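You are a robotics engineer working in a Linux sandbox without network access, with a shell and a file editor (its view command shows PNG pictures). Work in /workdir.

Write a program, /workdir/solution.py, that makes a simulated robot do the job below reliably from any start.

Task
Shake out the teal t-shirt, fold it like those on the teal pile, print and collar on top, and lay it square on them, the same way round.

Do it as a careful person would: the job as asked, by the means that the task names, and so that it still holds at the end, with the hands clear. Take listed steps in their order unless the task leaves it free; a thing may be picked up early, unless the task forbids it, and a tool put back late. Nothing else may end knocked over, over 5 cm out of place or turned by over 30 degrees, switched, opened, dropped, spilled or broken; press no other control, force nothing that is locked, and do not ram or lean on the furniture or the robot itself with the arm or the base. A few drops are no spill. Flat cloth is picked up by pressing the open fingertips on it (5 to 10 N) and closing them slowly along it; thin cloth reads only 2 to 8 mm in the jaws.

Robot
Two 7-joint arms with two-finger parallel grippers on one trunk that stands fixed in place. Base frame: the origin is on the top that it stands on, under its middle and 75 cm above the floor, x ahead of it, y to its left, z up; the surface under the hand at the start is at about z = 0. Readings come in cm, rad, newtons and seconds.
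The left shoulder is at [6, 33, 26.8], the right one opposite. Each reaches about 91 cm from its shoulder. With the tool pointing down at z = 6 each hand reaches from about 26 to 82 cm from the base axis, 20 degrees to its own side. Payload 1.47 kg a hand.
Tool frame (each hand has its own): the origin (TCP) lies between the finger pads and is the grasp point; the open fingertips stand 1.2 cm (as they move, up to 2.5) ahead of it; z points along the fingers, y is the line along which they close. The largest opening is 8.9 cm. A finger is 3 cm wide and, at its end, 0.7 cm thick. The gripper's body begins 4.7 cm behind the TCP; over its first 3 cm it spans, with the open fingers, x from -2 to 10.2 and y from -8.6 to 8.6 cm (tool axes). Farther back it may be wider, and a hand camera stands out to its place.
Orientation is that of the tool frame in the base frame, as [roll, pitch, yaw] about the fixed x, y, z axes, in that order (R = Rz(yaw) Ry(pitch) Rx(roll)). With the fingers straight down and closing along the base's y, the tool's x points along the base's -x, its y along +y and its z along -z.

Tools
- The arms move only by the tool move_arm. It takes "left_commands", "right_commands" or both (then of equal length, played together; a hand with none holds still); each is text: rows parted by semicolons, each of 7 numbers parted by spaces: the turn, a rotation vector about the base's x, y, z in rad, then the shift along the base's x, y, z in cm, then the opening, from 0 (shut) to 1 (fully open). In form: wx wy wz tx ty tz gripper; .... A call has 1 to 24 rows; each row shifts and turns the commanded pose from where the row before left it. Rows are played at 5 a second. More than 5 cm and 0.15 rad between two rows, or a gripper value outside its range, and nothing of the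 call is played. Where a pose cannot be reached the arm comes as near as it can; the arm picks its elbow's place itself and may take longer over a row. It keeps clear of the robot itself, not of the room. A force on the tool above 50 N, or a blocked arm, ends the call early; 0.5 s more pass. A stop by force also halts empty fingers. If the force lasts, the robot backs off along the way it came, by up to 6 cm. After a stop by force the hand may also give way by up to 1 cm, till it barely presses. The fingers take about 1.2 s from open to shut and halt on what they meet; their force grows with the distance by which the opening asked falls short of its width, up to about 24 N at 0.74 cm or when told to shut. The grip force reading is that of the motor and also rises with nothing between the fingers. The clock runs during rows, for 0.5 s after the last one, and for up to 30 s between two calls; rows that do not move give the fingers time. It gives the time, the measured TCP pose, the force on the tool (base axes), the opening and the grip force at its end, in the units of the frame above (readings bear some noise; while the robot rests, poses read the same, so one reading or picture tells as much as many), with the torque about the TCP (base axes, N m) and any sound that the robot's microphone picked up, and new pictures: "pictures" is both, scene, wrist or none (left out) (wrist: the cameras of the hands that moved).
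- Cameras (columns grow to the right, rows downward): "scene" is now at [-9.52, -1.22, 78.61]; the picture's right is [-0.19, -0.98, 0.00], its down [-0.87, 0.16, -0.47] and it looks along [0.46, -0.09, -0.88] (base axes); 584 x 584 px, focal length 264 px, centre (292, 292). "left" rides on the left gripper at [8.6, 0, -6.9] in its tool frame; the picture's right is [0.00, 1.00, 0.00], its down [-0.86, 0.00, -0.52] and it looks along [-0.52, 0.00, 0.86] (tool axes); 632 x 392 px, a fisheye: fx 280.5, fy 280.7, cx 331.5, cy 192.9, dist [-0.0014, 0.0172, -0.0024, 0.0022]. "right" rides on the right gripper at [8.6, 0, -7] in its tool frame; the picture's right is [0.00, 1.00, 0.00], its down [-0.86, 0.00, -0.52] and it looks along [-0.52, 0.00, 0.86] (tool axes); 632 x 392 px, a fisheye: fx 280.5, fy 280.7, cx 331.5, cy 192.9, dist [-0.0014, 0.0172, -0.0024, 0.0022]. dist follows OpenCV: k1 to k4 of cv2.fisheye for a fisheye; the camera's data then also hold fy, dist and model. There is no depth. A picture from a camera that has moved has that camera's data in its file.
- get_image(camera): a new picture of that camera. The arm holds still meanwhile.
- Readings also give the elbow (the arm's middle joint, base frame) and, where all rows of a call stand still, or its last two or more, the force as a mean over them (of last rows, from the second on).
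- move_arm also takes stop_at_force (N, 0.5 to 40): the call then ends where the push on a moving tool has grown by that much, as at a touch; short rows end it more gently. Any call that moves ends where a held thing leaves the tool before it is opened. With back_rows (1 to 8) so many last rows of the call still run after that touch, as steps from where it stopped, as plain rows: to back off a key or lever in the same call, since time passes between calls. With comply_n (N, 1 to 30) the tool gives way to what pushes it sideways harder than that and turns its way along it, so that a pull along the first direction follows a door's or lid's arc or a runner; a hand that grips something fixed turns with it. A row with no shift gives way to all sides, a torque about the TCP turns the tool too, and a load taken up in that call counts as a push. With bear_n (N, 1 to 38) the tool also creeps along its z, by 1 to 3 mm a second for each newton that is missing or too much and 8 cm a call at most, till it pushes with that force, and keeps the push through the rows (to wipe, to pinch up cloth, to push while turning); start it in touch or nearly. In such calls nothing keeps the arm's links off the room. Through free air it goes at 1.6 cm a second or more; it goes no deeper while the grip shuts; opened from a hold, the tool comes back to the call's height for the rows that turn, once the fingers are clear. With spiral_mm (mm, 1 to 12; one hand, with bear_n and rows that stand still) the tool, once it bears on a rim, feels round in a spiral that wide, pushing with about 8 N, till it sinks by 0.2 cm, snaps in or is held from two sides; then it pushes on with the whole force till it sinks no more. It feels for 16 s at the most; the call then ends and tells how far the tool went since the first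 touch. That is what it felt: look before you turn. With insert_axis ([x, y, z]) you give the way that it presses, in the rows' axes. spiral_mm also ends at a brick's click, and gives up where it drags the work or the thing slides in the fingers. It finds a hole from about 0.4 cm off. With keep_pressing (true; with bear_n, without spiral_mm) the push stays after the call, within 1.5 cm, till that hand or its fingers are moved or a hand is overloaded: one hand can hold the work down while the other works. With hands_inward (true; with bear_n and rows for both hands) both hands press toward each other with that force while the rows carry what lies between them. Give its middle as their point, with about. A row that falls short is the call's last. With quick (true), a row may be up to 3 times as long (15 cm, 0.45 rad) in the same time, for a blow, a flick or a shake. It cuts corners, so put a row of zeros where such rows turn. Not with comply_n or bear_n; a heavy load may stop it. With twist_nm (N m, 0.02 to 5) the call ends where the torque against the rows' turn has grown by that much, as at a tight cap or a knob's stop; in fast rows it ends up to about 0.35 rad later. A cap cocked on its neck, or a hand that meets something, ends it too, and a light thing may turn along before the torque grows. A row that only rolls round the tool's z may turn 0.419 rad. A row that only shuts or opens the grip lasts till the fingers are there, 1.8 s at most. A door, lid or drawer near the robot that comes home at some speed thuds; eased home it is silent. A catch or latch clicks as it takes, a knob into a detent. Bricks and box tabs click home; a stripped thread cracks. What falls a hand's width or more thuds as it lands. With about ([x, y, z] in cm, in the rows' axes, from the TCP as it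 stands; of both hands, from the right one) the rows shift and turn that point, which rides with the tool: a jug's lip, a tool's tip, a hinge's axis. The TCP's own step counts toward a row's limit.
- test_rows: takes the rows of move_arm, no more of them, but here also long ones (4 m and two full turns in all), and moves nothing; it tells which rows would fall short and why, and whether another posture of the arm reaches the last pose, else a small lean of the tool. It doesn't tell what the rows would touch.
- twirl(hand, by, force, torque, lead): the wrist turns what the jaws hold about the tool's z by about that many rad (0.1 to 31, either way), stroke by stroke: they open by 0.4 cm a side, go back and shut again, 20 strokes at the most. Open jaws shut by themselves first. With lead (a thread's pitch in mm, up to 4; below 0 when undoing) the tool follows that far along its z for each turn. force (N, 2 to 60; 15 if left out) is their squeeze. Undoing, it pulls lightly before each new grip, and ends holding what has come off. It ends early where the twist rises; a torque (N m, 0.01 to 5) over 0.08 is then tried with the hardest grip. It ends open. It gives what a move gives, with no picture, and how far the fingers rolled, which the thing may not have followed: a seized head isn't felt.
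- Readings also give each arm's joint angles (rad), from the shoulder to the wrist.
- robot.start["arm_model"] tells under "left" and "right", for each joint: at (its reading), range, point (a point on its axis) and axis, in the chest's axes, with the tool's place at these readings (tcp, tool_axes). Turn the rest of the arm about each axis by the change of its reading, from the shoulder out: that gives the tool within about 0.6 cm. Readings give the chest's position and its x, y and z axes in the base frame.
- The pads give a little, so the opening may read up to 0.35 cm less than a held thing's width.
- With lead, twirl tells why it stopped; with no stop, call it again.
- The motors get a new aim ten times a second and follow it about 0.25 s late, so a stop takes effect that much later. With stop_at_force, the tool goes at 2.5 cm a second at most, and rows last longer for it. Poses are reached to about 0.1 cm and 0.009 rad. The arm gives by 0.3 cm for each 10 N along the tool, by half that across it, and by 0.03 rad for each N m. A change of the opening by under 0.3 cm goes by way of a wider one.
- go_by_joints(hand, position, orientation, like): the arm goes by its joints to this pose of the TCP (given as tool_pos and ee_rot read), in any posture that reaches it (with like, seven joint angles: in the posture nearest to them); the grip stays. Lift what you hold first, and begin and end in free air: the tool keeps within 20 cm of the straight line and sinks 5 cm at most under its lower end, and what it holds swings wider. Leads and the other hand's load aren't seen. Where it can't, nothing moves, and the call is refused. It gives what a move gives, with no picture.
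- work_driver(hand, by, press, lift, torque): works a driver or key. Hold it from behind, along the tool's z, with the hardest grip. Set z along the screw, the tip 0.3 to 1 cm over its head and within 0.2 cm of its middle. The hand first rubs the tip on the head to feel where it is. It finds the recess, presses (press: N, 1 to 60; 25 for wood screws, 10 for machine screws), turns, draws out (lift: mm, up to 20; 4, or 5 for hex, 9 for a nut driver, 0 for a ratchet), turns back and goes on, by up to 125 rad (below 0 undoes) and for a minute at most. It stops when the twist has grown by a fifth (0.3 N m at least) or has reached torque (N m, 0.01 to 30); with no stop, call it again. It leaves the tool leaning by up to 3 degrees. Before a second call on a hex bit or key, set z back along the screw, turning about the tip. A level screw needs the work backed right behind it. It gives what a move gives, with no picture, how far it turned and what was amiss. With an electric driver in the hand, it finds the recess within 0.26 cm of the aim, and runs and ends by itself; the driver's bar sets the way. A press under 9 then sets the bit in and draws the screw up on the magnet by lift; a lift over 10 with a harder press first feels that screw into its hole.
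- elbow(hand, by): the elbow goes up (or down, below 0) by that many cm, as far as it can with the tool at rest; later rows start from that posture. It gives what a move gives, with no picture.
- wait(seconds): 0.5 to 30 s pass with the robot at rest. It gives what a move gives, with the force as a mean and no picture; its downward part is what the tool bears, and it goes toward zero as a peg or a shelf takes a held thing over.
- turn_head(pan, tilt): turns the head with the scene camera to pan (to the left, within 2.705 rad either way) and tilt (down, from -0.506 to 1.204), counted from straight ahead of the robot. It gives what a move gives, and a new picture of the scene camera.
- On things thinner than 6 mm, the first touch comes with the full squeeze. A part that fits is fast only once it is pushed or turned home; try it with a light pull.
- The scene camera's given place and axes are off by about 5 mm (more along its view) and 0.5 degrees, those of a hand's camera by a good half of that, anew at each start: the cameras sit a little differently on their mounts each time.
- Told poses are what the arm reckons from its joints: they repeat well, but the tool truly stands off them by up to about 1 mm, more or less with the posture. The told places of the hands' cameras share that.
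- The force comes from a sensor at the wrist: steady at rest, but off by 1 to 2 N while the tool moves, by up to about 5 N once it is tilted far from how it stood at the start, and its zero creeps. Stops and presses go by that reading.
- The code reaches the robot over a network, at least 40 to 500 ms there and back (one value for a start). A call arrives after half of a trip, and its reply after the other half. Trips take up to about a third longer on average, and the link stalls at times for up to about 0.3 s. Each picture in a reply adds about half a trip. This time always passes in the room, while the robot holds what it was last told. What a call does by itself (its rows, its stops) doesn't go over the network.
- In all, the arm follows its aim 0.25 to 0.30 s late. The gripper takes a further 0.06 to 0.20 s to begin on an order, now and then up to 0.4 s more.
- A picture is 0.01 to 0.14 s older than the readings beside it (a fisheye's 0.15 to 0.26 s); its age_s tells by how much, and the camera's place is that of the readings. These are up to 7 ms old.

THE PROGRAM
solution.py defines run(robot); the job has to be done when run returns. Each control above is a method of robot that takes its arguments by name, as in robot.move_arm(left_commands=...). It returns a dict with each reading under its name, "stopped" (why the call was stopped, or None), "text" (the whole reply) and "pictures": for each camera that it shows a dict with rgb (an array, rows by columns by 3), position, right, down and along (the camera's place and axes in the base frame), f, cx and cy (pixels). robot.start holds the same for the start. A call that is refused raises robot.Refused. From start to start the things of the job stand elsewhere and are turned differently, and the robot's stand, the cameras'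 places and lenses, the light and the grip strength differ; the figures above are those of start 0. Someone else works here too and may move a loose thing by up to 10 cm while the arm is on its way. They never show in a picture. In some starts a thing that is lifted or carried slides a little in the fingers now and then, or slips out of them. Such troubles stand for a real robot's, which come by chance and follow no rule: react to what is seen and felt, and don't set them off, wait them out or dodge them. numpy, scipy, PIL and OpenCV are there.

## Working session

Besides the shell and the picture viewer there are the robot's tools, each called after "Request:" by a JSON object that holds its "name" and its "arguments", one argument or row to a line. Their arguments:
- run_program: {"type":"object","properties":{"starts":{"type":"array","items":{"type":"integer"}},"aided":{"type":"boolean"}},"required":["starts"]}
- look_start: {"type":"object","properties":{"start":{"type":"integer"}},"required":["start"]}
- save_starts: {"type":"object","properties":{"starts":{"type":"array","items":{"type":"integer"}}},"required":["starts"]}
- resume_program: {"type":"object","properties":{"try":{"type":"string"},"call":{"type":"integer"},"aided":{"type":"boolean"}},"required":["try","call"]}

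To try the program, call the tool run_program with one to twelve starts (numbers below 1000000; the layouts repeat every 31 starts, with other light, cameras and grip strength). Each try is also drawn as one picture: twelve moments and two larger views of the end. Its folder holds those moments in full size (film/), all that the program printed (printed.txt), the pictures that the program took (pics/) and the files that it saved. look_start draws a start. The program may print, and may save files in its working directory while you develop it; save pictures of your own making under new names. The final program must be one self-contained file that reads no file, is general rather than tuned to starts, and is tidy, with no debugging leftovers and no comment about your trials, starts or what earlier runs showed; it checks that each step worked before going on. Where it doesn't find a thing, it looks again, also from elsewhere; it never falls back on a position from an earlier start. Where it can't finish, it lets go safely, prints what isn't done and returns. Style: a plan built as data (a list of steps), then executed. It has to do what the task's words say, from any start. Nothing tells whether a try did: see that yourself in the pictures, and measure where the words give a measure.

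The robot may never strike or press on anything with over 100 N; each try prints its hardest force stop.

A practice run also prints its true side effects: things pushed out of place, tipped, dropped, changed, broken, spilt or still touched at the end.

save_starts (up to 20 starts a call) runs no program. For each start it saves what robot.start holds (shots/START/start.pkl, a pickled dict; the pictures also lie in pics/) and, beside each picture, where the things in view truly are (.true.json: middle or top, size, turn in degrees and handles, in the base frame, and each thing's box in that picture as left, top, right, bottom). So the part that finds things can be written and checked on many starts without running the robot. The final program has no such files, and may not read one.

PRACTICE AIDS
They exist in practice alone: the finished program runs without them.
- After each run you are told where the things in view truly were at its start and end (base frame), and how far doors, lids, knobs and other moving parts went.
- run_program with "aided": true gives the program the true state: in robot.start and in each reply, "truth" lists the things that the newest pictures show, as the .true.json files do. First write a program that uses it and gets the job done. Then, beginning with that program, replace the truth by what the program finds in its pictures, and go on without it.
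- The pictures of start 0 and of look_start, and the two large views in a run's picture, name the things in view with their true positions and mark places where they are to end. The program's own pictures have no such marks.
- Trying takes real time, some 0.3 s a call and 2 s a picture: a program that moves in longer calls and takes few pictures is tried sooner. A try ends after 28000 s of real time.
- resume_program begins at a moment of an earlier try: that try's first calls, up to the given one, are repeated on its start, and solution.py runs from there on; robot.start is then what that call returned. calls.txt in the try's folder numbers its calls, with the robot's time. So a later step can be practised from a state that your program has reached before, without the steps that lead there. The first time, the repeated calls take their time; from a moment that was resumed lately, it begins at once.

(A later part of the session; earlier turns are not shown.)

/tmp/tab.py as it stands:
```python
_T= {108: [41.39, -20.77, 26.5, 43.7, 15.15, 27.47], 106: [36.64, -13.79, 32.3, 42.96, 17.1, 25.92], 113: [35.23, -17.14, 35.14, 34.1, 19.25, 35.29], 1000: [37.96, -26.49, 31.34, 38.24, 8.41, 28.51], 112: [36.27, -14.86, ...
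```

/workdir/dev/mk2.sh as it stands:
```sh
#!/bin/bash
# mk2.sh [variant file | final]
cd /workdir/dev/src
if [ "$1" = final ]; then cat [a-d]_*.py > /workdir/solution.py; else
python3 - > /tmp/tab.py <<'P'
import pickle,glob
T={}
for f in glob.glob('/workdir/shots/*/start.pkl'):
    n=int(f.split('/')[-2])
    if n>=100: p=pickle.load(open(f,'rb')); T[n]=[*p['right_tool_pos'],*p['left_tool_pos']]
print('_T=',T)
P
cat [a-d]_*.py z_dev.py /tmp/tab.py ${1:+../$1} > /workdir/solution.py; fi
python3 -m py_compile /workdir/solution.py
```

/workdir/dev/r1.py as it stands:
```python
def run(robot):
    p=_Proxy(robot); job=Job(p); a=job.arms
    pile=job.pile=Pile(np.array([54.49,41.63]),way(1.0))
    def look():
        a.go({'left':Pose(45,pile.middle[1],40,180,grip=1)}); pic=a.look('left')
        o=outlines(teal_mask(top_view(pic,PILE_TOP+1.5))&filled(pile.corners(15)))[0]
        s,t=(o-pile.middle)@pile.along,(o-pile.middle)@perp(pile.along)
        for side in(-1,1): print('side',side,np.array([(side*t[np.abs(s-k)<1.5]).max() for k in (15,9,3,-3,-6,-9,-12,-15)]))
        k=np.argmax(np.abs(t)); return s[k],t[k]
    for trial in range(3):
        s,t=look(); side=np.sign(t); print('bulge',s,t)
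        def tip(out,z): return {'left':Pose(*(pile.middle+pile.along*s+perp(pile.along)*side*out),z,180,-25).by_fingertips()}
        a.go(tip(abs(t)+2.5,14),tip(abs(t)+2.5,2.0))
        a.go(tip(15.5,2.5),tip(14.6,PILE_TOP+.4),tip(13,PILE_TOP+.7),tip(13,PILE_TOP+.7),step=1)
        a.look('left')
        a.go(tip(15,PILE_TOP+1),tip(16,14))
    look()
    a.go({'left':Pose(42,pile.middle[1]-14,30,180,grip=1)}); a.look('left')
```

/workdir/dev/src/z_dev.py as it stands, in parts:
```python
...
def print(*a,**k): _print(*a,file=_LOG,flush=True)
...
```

```bash
cd /workdir; cat runs/026_start119/log.txt; ls runs/026_start119/pics; tail -22 runs/025_start119/calls.txt | cut -c1-200; grep -n "lay_on_pile\|halve\|pat_flat\|REFUSED" runs/025_start119/log.txt | cut -c1-260
```

```text
#1 [117.4/4] ? : l[45.  41.6 40. ] w8.88 F[0.8 0.2 0.6] e[ 6 50 51] q7 2.5 r[44.1  6.6 26.2] w8.88 F[-0.1  0.3  0. ] e[ 16 -26  54] q7 2.4 
#2 [120.8/8] ? : l[45.  41.7 39.9] w8.88 F[0.1 0.1 0.1] e[ 4 34 56] q7 3.1 r[44.   6.6 26.2] w8.88 F[-0.1  0.5  0. ] e[ 16 -26  54] q7 2.4 
#3 [121.7/9] ? : l[45.  41.7 39.9] w8.88 F[0.1 0.2 0.2] e[ 4 34 56] q7 3.1 r[44.   6.6 26.2] w8.88 F[-0.3  0.4  0. ] e[ 16 -26  54] q7 2.4 
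#4 ? look left
072_left.json
072_left.png
30 61.5 s move_arm
31 61.6 s get_image
32 61.8 s get_image
33 68.1 s move_arm
34 72.1 s move_arm
35 76.0 s move_arm
36 79.0 s move_arm
37 80.8 s elbow
38 85.9 s move_arm
39 88.0 s move_arm
40 89.1 s move_arm
41 91.1 s move_arm
42 96.4 s move_arm
43 99.5 s move_arm
44 102.9 s move_arm
45 105.5 s move_arm
46 107.9 s move_arm
47 108.0 s get_image
48 111.0 s move_arm
49 111.1 s get_image
50 113.4 s move_arm
51 113.5 s get_image
95:#34 [72.1/1287] halve : l[26.7 -9.9 41.6] w0.64 F[ 1.8 -0.3 -1. ] e[17 43 52] q7 1.5 r[ 45.6 -11.8  41.9] w0.77 F[-1.6  0.7 -0.9] e[ 15 -30  55] q7 0.4 
97:#35 [76.0/1385] lay_on_pile : l[28.9 22.8 43.9] w0.64 F[ 0.6 -0.7 -1. ] e[20 58 33] q7 0.6 r[40.   7.5 44.4] w0.72 F[-0.4  0.9 -0.9] e[ 16 -26  54] q7 1.6 
99:#36 [79.0/1474] lay_on_pile : l[21.4 51.3 42.4] w0.64 F[ 0.3 -2.2 -0.2] e[17 60 31] q7 0.2 r[20.  31.5 42.5] w0.72 F[ 0.1  2.6 -0.8] e[ 12 -21  54] q7 2.9 
101:#37 [80.8/1518] lay_on_pile elbow: l[21.4 51.2 42.4] w0.64 F[ 0.2 -2.2 -0.5] e[ 4 59 42] q7 -0.9 r[20.1 31.5 42.5] w0.72 F[ 0.5  2.4 -0.9] e[ 12 -21  53] q7 2.9 
103:#38 [85.9/1645] lay_on_pile : l[53.  51.5  8.7] w0.64 F[-0.2 -2.8  0.2] e[22 58 28] q7 -1.3 r[51.9 31.5  8.5] w0.72 F[-0.1  3.1  0.4] e[ 28 -16  36] q7 2.2 
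105:#39 [88.0/1691] lay_on_pile : l[53.  51.6  8.7] w2.64 F[ 0.1  0.3 -0.1] e[22 58 28] q7 -1.2 r[52.3 31.3  8.4] w2.64 F[0.7 0.1 0.1] e[ 28 -16  36] q7 2.2 
107:#40 [89.1/1712] lay_on_pile : l[55.  52.6 15.7] w2.64 F[ 0.1  0.1 -0.1] e[25 56 32] q7 -1.3 r[51.  26.4 14.3] w2.64 F[ 0.1  0.2 -0.9] e[ 28 -21  43] q7 2.2 
109:#41 [91.1/1719] pat_flat : l[55.  52.5 15.7] w2.64 F[0.2 0.  0. ] e[25 56 32] q7 -1.3 r[44.1  6.5 26.3] w8.88 F[-0.1  0.6 -0.1] e[ 16 -26  54] q7 2.4 
111:#42 [96.4/1747] pat_flat : l[51.9 50.2 14.7] w5.28 F[0.  0.3 0.2] e[12 62 32] q7 0.5 r[44.1  6.5 26.2] w8.88 F[0.  0.5 0.1] e[ 16 -26  54] q7 2.4 
113:#43 [99.5/1773] pat_flat : l[52.1 33.2 14.9] w5.28 F[0.1 0.  0. ] e[19 59 33] q7 0.8 r[44.1  6.6 26.2] w8.88 F[ 0.   0.4 -0.1] e[ 16 -26  54] q7 2.4 
115:#44 [102.9/1800] pat_flat : l[32.3 50.  15.2] w5.28 F[0.2 0.  0.1] e[ 2 62 31] q7 0.5 r[44.1  6.6 26.2] w8.88 F[0.  0.5 0.1] e[ 16 -26  54] q7 2.4 
117:#45 [105.5/1821] pat_flat : l[32.4 33.  15.2] w5.28 F[0.  0.  0.4] e[10 62 34] q7 1.0 r[44.1  6.6 26.2] w8.88 F[0.  0.4 0.2] e[ 16 -26  54] q7 2.4 
```

View /workdir/runs/026_start119/film.png

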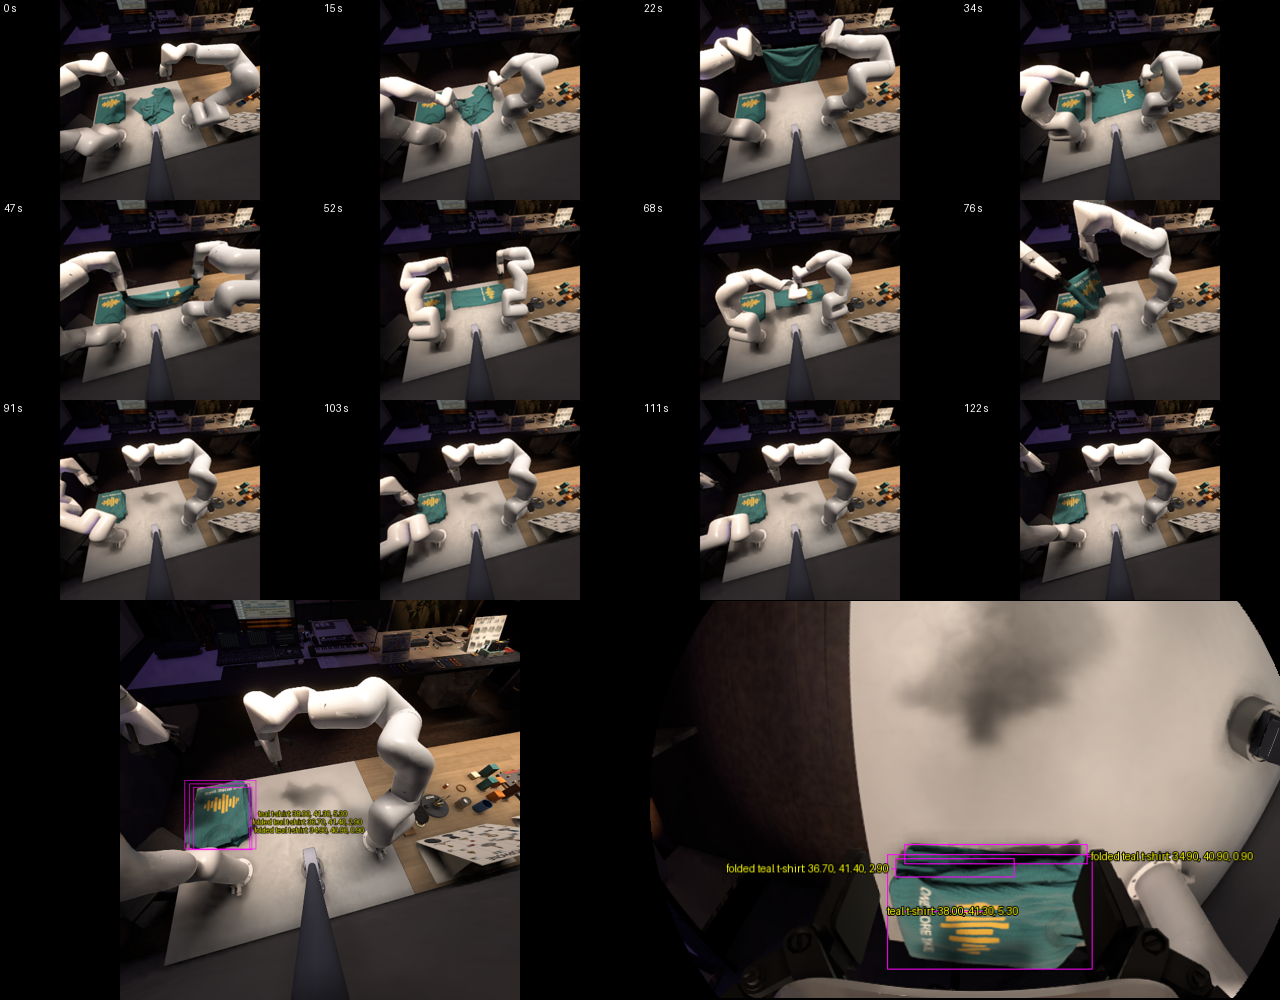

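```bash
cd /workdir; python3 - <<'P'
import re,glob
for d in sorted(glob.glob('runs/02[2-5]_start*')):
    try: L=open(d+'/log.txt').read().split('\n')
    except: continue
    out=[]
    for l in L:
        m=re.match(r'#\d+ \[.*?\] (halve|lay_on_pile|pat_flat) ?(\w*):.*? e\[(.*?)\] q7 (\S+)',l)
        if m: out.append((m.group(1)[0]+m.group(2)[:1],[int(x) for x in m.group(3).split()],m.group(4)))
    if out: print(d[5:],*[f'{a}{b}' for a,b,c in out[:5]], out[-1][1])
P
sed -i 's/    pile=job.pile=/    a.aim["left"]=a.aim["left"].but(yaw=180)\n    pile=job.pile=/' dev/r1.py; dev/mk2.sh r1.py
```

```text
022_start200 h[16, 44, 53] l[19, 59, 33] l[16, 61, 31] le[3, 58, 43] l[22, 58, 28] [9, 61, 35]
022_start201 h[16, 43, 53] l[19, 59, 33] l[16, 61, 31] le[4, 58, 43] l[22, 58, 29] [10, 61, 36]
022_start202 h[-6, 33, 54] he[-3, 36, 55] l[-3, 46, 52] l[0, 53, 48] le[1, 36, 56] [2, 41, 55]
022_start203 h[-7, 33, 54] he[-3, 36, 55] l[-3, 47, 52] l[1, 54, 47] le[1, 37, 56] [3, 43, 55]
022_start204 h[16, 42, 53] l[17, 60, 29] le[4, 59, 42] l[22, 58, 28] l[21, 58, 28] [13, 60, 36]
022_start205 h[16, 43, 53] l[19, 59, 33] l[16, 61, 30] le[3, 58, 42] l[21, 59, 28] [9, 61, 36]
022_start206 h[15, 45, 52] l[18, 59, 33] l[16, 61, 31] le[4, 58, 42] l[22, 58, 28] [10, 61, 34]
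022_start207 h[-5, 32, 54] he[1, 37, 56] l[2, 57, 44] le[-1, 37, 56] l[28, 34, 47] [4, 41, 55]
022_start208 h[16, 43, 53] l[19, 59, 33] l[16, 61, 30] le[4, 59, 42] l[22, 58, 27] [11, 62, 33]
022_start209 h[-7, 33, 54] he[-3, 37, 55] l[-2, 47, 52] l[0, 54, 47] le[1, 37, 56] [3, 42, 55]
022_start210 h[-7, 32, 54] he[-3, 36, 55] l[-2, 46, 52] l[0, 53, 48] le[1, 37, 56] [2, 42, 55]
022_start211 h[-7, 33, 54] he[-3, 36, 55] l[-2, 46, 52] l[0, 53, 48] le[2, 37, 56] [3, 43, 55]
023_start113 h[-7, 33, 53] he[-3, 37, 55] l[-2, 48, 52] l[1, 55, 46] le[2, 36, 56] [2, 41, 55]
023_start115 h[-11, 33, 51] he[0, 41, 55] l[2, 60, 38] l[7, 62, 34] le[0, 55, 46] [5, 51, 50]
023_start116 h[-7, 32, 54] he[-3, 36, 55] l[-3, 45, 53] l[0, 52, 49] le[2, 36, 56] [2, 41, 55]
023_start117 h[14, 45, 53] l[17, 61, 26] l[15, 61, 27] le[3, 60, 39] l[21, 58, 26] [10, 62, 34]
023_start118 h[-7, 33, 54] he[-3, 36, 55] l[-2, 46, 52] l[0, 53, 48] le[1, 36, 56] [2, 41, 55]
023_start119 h[-10, 33, 52] he[-2, 39, 55] l[0, 59, 40] l[6, 62, 35] le[0, 54, 47] [4, 51, 51]
024_start113 h[16, 45, 52] l[19, 59, 32] l[17, 60, 30] le[4, 58, 42] l[22, 58, 28] [10, 62, 34]
024_start114 h[17, 42, 53] [17, 42, 53]
024_start115 h[-7, 33, 54] he[-3, 36, 55] l[-2, 46, 52] l[0, 54, 48] le[2, 37, 56] [3, 42, 55]
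024_start116 h[16, 43, 53] l[19, 59, 33] l[17, 60, 31] le[4, 58, 43] l[22, 58, 29] [10, 61, 36]
024_start117 h[-6, 34, 54] he[-3, 36, 55] l[-2, 47, 52] l[1, 54, 47] le[2, 37, 56] [3, 43, 55]
024_start118 h[-7, 33, 54] he[-3, 36, 55] l[-3, 45, 53] l[0, 52, 49] le[2, 38, 56] [3, 43, 54]
024_start119 h[-5, 32, 54] he[1, 37, 56] l[0, 51, 49] l[4, 58, 43] le[0, 43, 54] [3, 21, 54]
025_start114 h[16, 42, 53] [16, 42, 53]
025_start115 h[-6, 32, 54] he[-3, 35, 55] l[-3, 44, 53] l[0, 51, 50] le[2, 37, 56] [3, 43, 55]
025_start118 h[-6, 33, 54] he[-3, 36, 55] l[-3, 45, 52] l[0, 53, 48] le[1, 38, 56] [3, 44, 54]
025_start119 h[17, 43, 52] l[20, 58, 33] l[17, 60, 31] le[4, 59, 42] l[22, 58, 28] [10, 62, 34]
```

Request:
{"name": "resume_program", "arguments": {
  "try": "025_start119",
  "call": 50
}}

```text
start 119: the program ran to its end; ended at 146 s after 22 calls; force stops 0; side effects: none; picture: runs/027_start119/film.png
truly, at the start (base frame, cm): teal t-shirt middle [27.8, -2.5, 2.1], its own corners (two of the hem, then the upper outer ends) [[20.3, 0.9, 0.2], [32.4, 20.6, 0.2], [48.4, -15.3, 1.8], [11.9, 6.3, 0.3]], the middle of its top edge [24.3, -23.9, 0.2], 40% lying open; folded teal t-shirt middle [36.7, 41.4, 2.9], turned 91.0 degrees; folded teal t-shirt middle [34.9, 40.9, 0.9], turned 89.0 degrees; circuit card middle [26.9, -51.5, 4.0], turned 90.0 degrees
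truly, at the end (base frame, cm): teal t-shirt middle [38.2, 41.1, 5.3], its own corners (two of the hem, then the upper outer ends) [[24.9, 31.4, 4.1], [26.4, 47.3, 5.8], [29.5, 41.3, 4.4], [29.6, 47.8, 6.8]], the middle of its top edge [19.9, 39.2, 4.1], 28% lying open; folded teal t-shirt middle [36.8, 41.1, 2.9], turned 92.0 degrees; folded teal t-shirt middle [35.1, 40.7, 0.9], turned 89.0 degrees
```

```bash
cd /workdir; cut -c1-150 runs/027_start119/log.txt; ls runs/027_start119/pics | grep png; cd dev; python3 vw.py 27 3 0.75 '*left'
```

```text
#1 [115.0/1] ? : l[45.  41.2 40.1] w8.88 F[0.3 0.1 0.3] e[13 57 43] q7 0.6 r[44.1  6.6 26.2] w8.88 F[0.1 0.4 0. ] e[ 16 -26  54] q7 2.4 
#2 ? look left
side -1 [13.3 13.1 14.4 14.9 15.  16.2 15.9 13.4]
side 1 [13.  13.1 13.4 14.2 14.6 14.7 14.6 14.2]
bulge -9.758935272436725 -16.235303117594228
#3 [118.2/10] ? : l[28.9 22.5  4.2] w0.00 F[-0.2  0.4  0. ] e[18 59 35] q7 1.2 r[44.1  6.6 26.2] w8.88 F[ 0.   0.4 -0.3] e[ 16 -26  54] q7 2.4 
#4 [120.8/35] ? : l[28.9 28.1  6.8] w0.00 F[ 0.1 -0.2  0.2] e[13 60 36] q7 1.0 r[44.   6.6 26.2] w8.88 F[0.  0.6 0. ] e[ 16 -26  54] q7 2.4 
#5 ? look left
#6 [122.5/53] ? : l[28.9 25.1 16.4] w0.00 F[ 0.   0.2 -0.2] e[14 59 38] q7 1.1 r[44.1  6.6 26.2] w8.88 F[-0.1  0.5  0.1] e[ 16 -26  54] q7 2.4 
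#7 [124.7/55] ? : l[45.1 41.3 40. ] w8.88 F[ 0.3 -0.4 -0.1] e[13 56 44] q7 0.6 r[44.1  6.6 26.2] w8.88 F[0.  0.5 0. ] e[ 16 -26  54] q7 2.4 
#8 ? look left
side -1 [13.  13.2 14.4 14.6 14.3 15.2 15.2 13.1]
side 1 [13.2 13.1 13.6 14.3 14.6 14.8 14.6 14.1]
bulge -10.546461751589476 -15.175733998104953
#9 [127.9/64] ? : l[28.  23.5  4.2] w0.00 F[0.3 0.1 0.1] e[17 59 37] q7 1.1 r[44.1  6.6 26.2] w8.88 F[-0.2  0.3  0. ] e[ 16 -26  54] q7 2.4 
#10 [130.4/87] ? : l[28.1 28.2  6.9] w0.00 F[0.1 0.  0.2] e[12 60 37] q7 1.0 r[44.1  6.6 26.2] w8.88 F[-0.1  0.4  0. ] e[ 16 -26  54] q7 2.4 
#11 ? look left
#12 [132.1/102] ? : l[28.  25.1 16.2] w0.00 F[ 0.2  0.3 -0.3] e[13 59 39] q7 1.1 r[44.1  6.6 26.2] w8.88 F[-0.1  0.4 -0.1] e[ 16 -26  54] q7 2.4 
#13 [134.3/105] ? : l[45.1 41.3 40.1] w8.83 F[ 0.3 -0.3  0.3] e[12 56 44] q7 0.6 r[44.1  6.6 26.2] w8.88 F[ 0.2  0.6 -0.3] e[ 16 -26  54] q7 2.4 
#14 ? look left
side -1 [13.2 13.1 14.3 14.4 14.2 14.3 14.4 13. ]
side 1 [13.2 13.4 13.7 14.6 14.9 15.1 15.1 14.5]
bulge -10.511433081279076 15.104770916927704
#15 [137.4/112] ? : l[27.5 58.8  4.2] w0.00 F[-0.1  0.1  0.1] e[-4 61 25] q7 0.3 r[44.   6.6 26.2] w8.88 F[-0.1  0.4 -0.2] e[ 16 -26  54] q7 2.4 
#16 [139.8/136] ? : l[27.6 54.1  6.9] w0.00 F[0.  0.2 0.2] e[-3 61 26] q7 0.4 r[44.   6.6 26.2] w8.88 F[ 0.   0.3 -0.2] e[ 16 -26  54] q7 2.4 
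#17 ? look left
#18 [141.5/151] ? : l[27.6 57.1 16.3] w0.00 F[-0.2  0.1  0. ] e[-2 62 30] q7 0.4 r[44.1  6.6 26.2] w8.88 F[ 0.   0.4 -0.1] e[ 16 -26  54] q7 2.4 
#19 [143.7/153] ? : l[45.  41.4 40. ] w8.83 F[0.1 0.4 0.1] e[13 56 44] q7 0.6 r[44.   6.6 26.2] w8.88 F[-0.5  0.1  0. ] e[ 16 -26  54] q7 2.4 
#20 ? look left
side -1 [13.3 13.6 14.9 15.1 14.8 15.2 15.2 13.6]
side 1 [12.8 12.8 13.1 13.7 13.7 13.9 13.9 13.3]
#21 [145.4/156] ? : l[41.9 27.2 29.9] w8.83 F[ 0.3 -0.1 -0.1] e[14 57 43] q7 1.0 r[44.   6.6 26.2] w8.88 F[ 0.1  0.2 -0.1] e[ 16 -26  54] q7 2.4 
#22 ? look left
070_left.png
074_left.png
078_left.png
081_left.png
085_left.png
089_left.png
092_left.png
094_left.png
```

View /workdir/view/v.jpg

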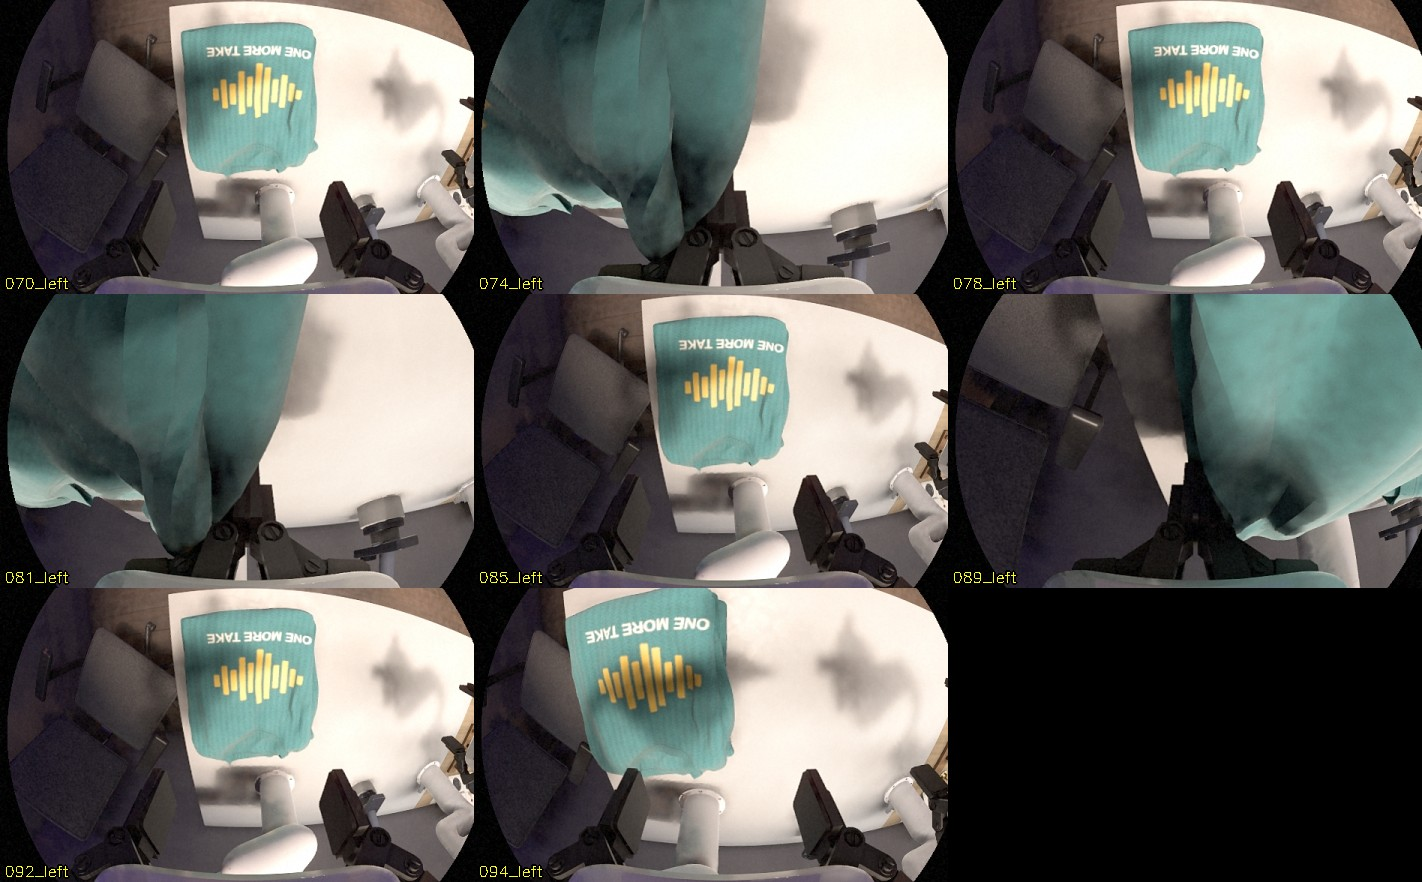

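```bash
cd /workdir/dev; for r in 23 25 24; do python3 e15.py $r 2>&1 | grep -v incomplete | cut -c1-250; cp ../view/v.jpg ../view/r$r.jpg; done; python3 - <<'P'
import cv2,numpy as np
ims=[cv2.imread(f'/workdir/view/r{r}.jpg') for r in (23,24,25)]
print([i.shape for i in ims])
cv2.imwrite('/workdir/view/v.jpg',np.vstack([i for i in ims]))
P
grep -h "truth" ../runs/023_start113/log.txt | sed -n '8,22p' | cut -c1-260
```

```text
113  | L [13.9 13.7 13.8 14.1 14.  13.8] R [14.1 14.  13.7 13.8 13.7 13.4] max 14.1 14.1 W 28.2 (pile 14.1 13.5) s -18.5 17.8 (-16.8 17.9) neck 0.4 strip [23.7 25.3 26.3] [-12.   11.7]
115 LEFT_I=28 | L [13.4 13.4 13.5 13.7 13.7 13.4] R [14.6 14.5 14.2 14.1 14.  14.6] max 13.7 14.6 W 28.3 (pile 13.6 14.1) s -18.7 18.1 (-16.5 18.1) neck -2.1 strip [22.8 24.3 25.1] [-10.7  12.1]
116 FAR_IN=3.7 NEAR_I=3.4 | L [13.6 13.5 13.5 13.9 13.8 13.6] R [14.6 14.5 14.2 14.1 14.1 14.3] max 14.0 14.6 W 28.5 (pile 13.9 14.1) s -19.8 17.9 (-17.0 18.0) neck -1.6 strip [23.6 25.9 24.9] [-12.2  11.4]
117 LEFT_I=28 FAR_IN=3.7 NEAR_I=3.4 | L [13.9 13.8 13.7 13.9 14.  13.9] R [14.2 14.2 13.9 13.8 13.9 13.9] max 14.0 14.2 W 28.3 (pile 14.2 13.4) s -18.6 17.9 (-16.6 18.1) neck 0.7 strip [22.4 24.9 25.2] [-11.4  11. ]
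118 TAUT=1.5 | L [13.9 13.8 13.8 14.4 14.3 13.6] R [13.9 13.8 13.7 13.8 13.5 13.3] max 14.5 13.9 W 28.4 (pile 13.9 13.5) s -17.3 18.1 (-16.6 18.0) neck -0.2 strip [23.7 24.5 24.7] [-12.2  11.5]
119 LEFT_I=28 TAUT=1.5 | L [13.8 13.8 14.  14.1 14.2 14.1] R [14.4 14.3 14.1 14.6 15.1 15.1] max 14.2 15.1 W 29.3 (pile 14.1 13.7) s -18.2 18.0 (-17.0 17.9) neck -1.4 strip [24.5 25.8 26.3] [-11.4  13.1]
setting an array element with a sequence. The requested array has an inhomogeneous shape after 1 dimensions. The detected shape was (6,) + inhomogeneous part.
118 None | L [14.1 13.7 13.8 13.9 14.  13.7] R [14.1 14.  13.9 15.1 15.2 14.4] max 14.1 15.2 W 29.2 (pile 13.9 13.6) s -17.0 18.8 (-16.6 18.1) neck -0.4 strip [23.1 25.4 25.4] [-11.1  12. ]
119 None | L [13.6 13.5 13.7 14.1 14.2 13.9] R [14.4 14.3 14.8 15.4 16.8 13.8] max 14.2 16.8 W 31.0 (pile 14.1 13.9) s -18.5 18.3 (-16.8 18.0) neck -1.5 strip [24.4 25.5 24.8] [-11.3  13.1]
mean  left right W flare Wfold neck [14.1 16.  30.1  5.7 28.1 -1. ] sd [0.1 0.8 0.9 0.7 0.1 0.5]
113 ([], 'take_by_fold_line') | L [13.9 13.9 14.3 14.8 14.7 14.2] R [14.1 14.  13.7 13.6 13.8 13.6] max 14.8 14.1 W 28.8 (pile 14.1 13.5) s -18.1 18.3 (-16.8 17.9) neck -0.1 strip [24.9 25.8 25.1] [-11.9  13. ]
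116 None | L [13.6 13.6 14.  14.8 15.1 14.4] R [14.6 14.5 14.4 14.8 15.7 14.1] max 15.1 15.7 W 30.8 (pile 14.1 14.1) s -17.6 18.5 (-17.0 18.1) neck 0.9 strip [24.6 25.8 26.7] [-12.6  12. ]
117 None | L [13.9 13.8 14.  14.1 14.3 13.8] R [14.2 14.2 13.9 13.9 13.7 13.4] max 14.3 14.2 W 28.6 (pile 14.2 13.6) s -18.8 18.0 (-16.5 18.1) neck 0.0 strip [23.5 25.3 26. ] [-11.3  12.2]
118 None | L [14.1 13.8 14.  14.4 14.2 13.5] R [14.1 14.  13.7 13.8 13.9 13.3] max 14.5 14.1 W 28.5 (pile 13.9 13.5) s -16.8 18.8 (-16.5 18.1) neck -0.1 strip [23.  25.  26.1] [-10.8  12.2]
119 None | L [13.8 13.7 13.8 14.1 14.2 14. ] R [14.6 14.3 14.1 14.  13.7 13.5] max 14.2 14.6 W 28.8 (pile 14.1 13.9) s -18.1 17.8 (-16.8 18.0) neck -0.9 strip [23.7 24.7 26.7] [-10.9  12.8]
mean  left right W flare Wfold neck [14.6 14.5 29.1  4.5 28.2 -0.1] sd [0.3 0.6 0.9 0.8 0.1 0.6]
[(828, 1440, 3), (828, 1440, 3), (414, 1440, 3)]
   truth {"centre": [38.5, -11.0, -0.1], "corners": [[60.6, -35.1, -0.1], [57.1, 26.0, 0.2], [14.6, 21.7, 0.6], [19.7, -39.1, 0.5]], "top_z": 2.9, "own_corners": [[57.1, 26.0, 0.2], [17.6, 24.1, 1.5], [35.7, -28.0, 1.1], [62.1, -28.1, -11.7]], "lies_open": 0.7
   truth {"centre": [38.5, -11.0, -0.1], "corners": [[60.6, -35.1, -0.1], [57.1, 26.0, 0.2], [14.6, 21.7, 0.6], [19.7, -39.1, 0.5]], "top_z": 2.9, "own_corners": [[57.1, 26.0, 0.2], [17.6, 24.1, 1.4], [35.7, -28.0, 1.1], [62.0, -28.1, -11.7]], "lies_open": 0.7
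   truth {"centre": [38.5, -11.0, -0.1], "corners": [[60.6, -35.1, -0.1], [57.1, 26.0, 0.2], [14.6, 21.7, 0.6], [19.7, -39.1, 0.5]], "top_z": 2.9, "own_corners": [[57.1, 26.0, 0.2], [17.6, 24.1, 1.4], [35.7, -28.0, 1.1], [62.0, -28.1, -11.7]], "lies_open": 0.7
   truth {"centre": [38.5, -11.0, -0.1], "corners": [[60.6, -35.1, -0.1], [57.1, 26.0, 0.2], [14.6, 21.7, 0.6], [19.7, -39.1, 0.5]], "top_z": 2.9, "own_corners": [[57.1, 26.0, 0.2], [17.6, 24.1, 1.4], [35.7, -28.0, 1.1], [62.0, -28.1, -11.7]], "lies_open": 0.7
   truth {"centre": [38.8, -11.0, 0.0], "corners": [[60.5, -34.7, 0.0], [55.2, 26.3, 0.2], [15.6, 22.2, 0.7], [21.2, -39.9, 0.7]], "top_z": 2.9, "own_corners": [[55.2, 26.3, 0.2], [18.9, 24.4, 1.5], [36.3, -27.9, 1.2], [62.0, -28.6, -10.5]], "lies_open": 0.76,
   truth {"centre": [50.1, -13.1, 34.2], "corners": [[51.4, -46.0, 32.7], [52.7, 24.0, 43.6], [48.9, 23.2, 52.4], [48.0, -44.6, 48.2]], "top_z": 52.8, "own_corners": [[52.6, 24.0, 42.3], [49.1, 22.4, 16.3], [47.5, -30.4, 5.8], [54.0, -30.3, 29.6]], "lies_open"
   truth {"centre": [30.3, -12.6, 11.2], "corners": [[45.1, -32.3, 0.5], [38.8, 22.9, 1.3], [26.5, 23.2, 21.9], [27.0, -44.8, 22.3]], "top_z": 28.7, "own_corners": [[29.4, 24.3, 18.0], [35.4, 23.0, 0.2], [46.5, -29.1, 0.1], [30.2, -30.0, 2.9]], "lies_open": 0.
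   truth {"centre": [40.6, -12.8, 1.0], "corners": [[52.1, -43.0, 3.4], [53.6, 23.7, 3.0], [27.4, 21.6, 0.2], [31.0, -44.2, 1.0]], "top_z": 4.1, "own_corners": [[44.2, 24.1, 0.2], [36.1, 22.8, 0.2], [47.2, -28.9, 0.1], [31.4, -29.9, 0.5]], "lies_open": 0.48, "
   truth {"centre": [40.5, -12.8, 0.8], "corners": [[52.5, -42.7, 1.0], [53.7, 23.6, 0.2], [27.4, 21.7, 0.2], [30.9, -44.1, 1.0]], "top_z": 2.5, "own_corners": [[44.3, 24.0, 0.2], [36.1, 22.8, 0.2], [47.2, -28.9, 0.1], [31.4, -29.9, 0.5]], "lies_open": 0.48, "
   truth {"centre": [40.5, -12.8, 0.8], "corners": [[52.5, -42.7, 1.0], [54.0, 23.5, 1.5], [27.4, 21.7, 0.2], [30.9, -44.1, 1.0]], "top_z": 2.5, "own_corners": [[44.3, 24.0, 0.2], [36.1, 22.8, 0.2], [47.2, -28.9, 0.1], [31.4, -29.9, 0.5]], "lies_open": 0.48, "
   truth {"centre": [40.5, -12.8, 0.8], "corners": [[52.5, -42.7, 1.0], [54.0, 23.5, 1.5], [27.4, 21.7, 0.2], [30.9, -44.1, 1.0]], "top_z": 2.5, "own_corners": [[44.3, 24.0, 0.2], [36.1, 22.8, 0.2], [47.2, -28.9, 0.1], [31.4, -29.9, 0.5]], "lies_open": 0.48, "
   truth {"centre": [40.5, -12.8, 0.8], "corners": [[52.5, -42.7, 1.0], [54.0, 23.5, 1.5], [27.4, 21.7, 0.2], [30.9, -44.1, 1.0]], "top_z": 2.5, "own_corners": [[44.3, 24.0, 0.2], [36.1, 22.8, 0.2], [47.2, -28.9, 0.1], [31.4, -29.9, 0.5]], "lies_open": 0.48, "
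   truth {"centre": [40.6, -12.2, 0.8], "corners": [[52.6, -39.7, 1.0], [53.8, 20.8, 1.5], [27.2, 18.9, 0.2], [31.1, -41.3, 1.2]], "top_z": 4.2, "own_corners": [[44.1, 21.0, 0.2], [36.0, 19.9, 0.2], [47.5, -26.1, 0.1], [31.4, -27.1, 0.5]], "lies_open": 0.43, "
   truth {"centre": [36.9, -9.7, 25.2], "corners": [[48.3, -13.2, 8.8], [50.0, -3.9, 10.0], [24.7, -7.6, 33.8], [25.8, -15.7, 9.0]], "top_z": 42.4, "own_corners": [[43.3, -8.7, 8.6], [33.3, -9.2, 8.6], [39.9, -8.3, 17.6], [29.2, -11.5, 18.7]], "lies_open": 0.0
   truth {"centre": [36.9, -9.7, 25.2], "corners": [[48.4, -13.3, 8.9], [49.9, -3.8, 10.0], [24.5, -7.8, 41.0], [25.9, -15.7, 8.9]], "top_z": 42.3, "own_corners": [[43.4, -8.7, 8.6], [33.5, -9.1, 8.6], [40.0, -8.3, 17.7], [29.3, -11.5, 18.7]], "lies_open": 0.0
```

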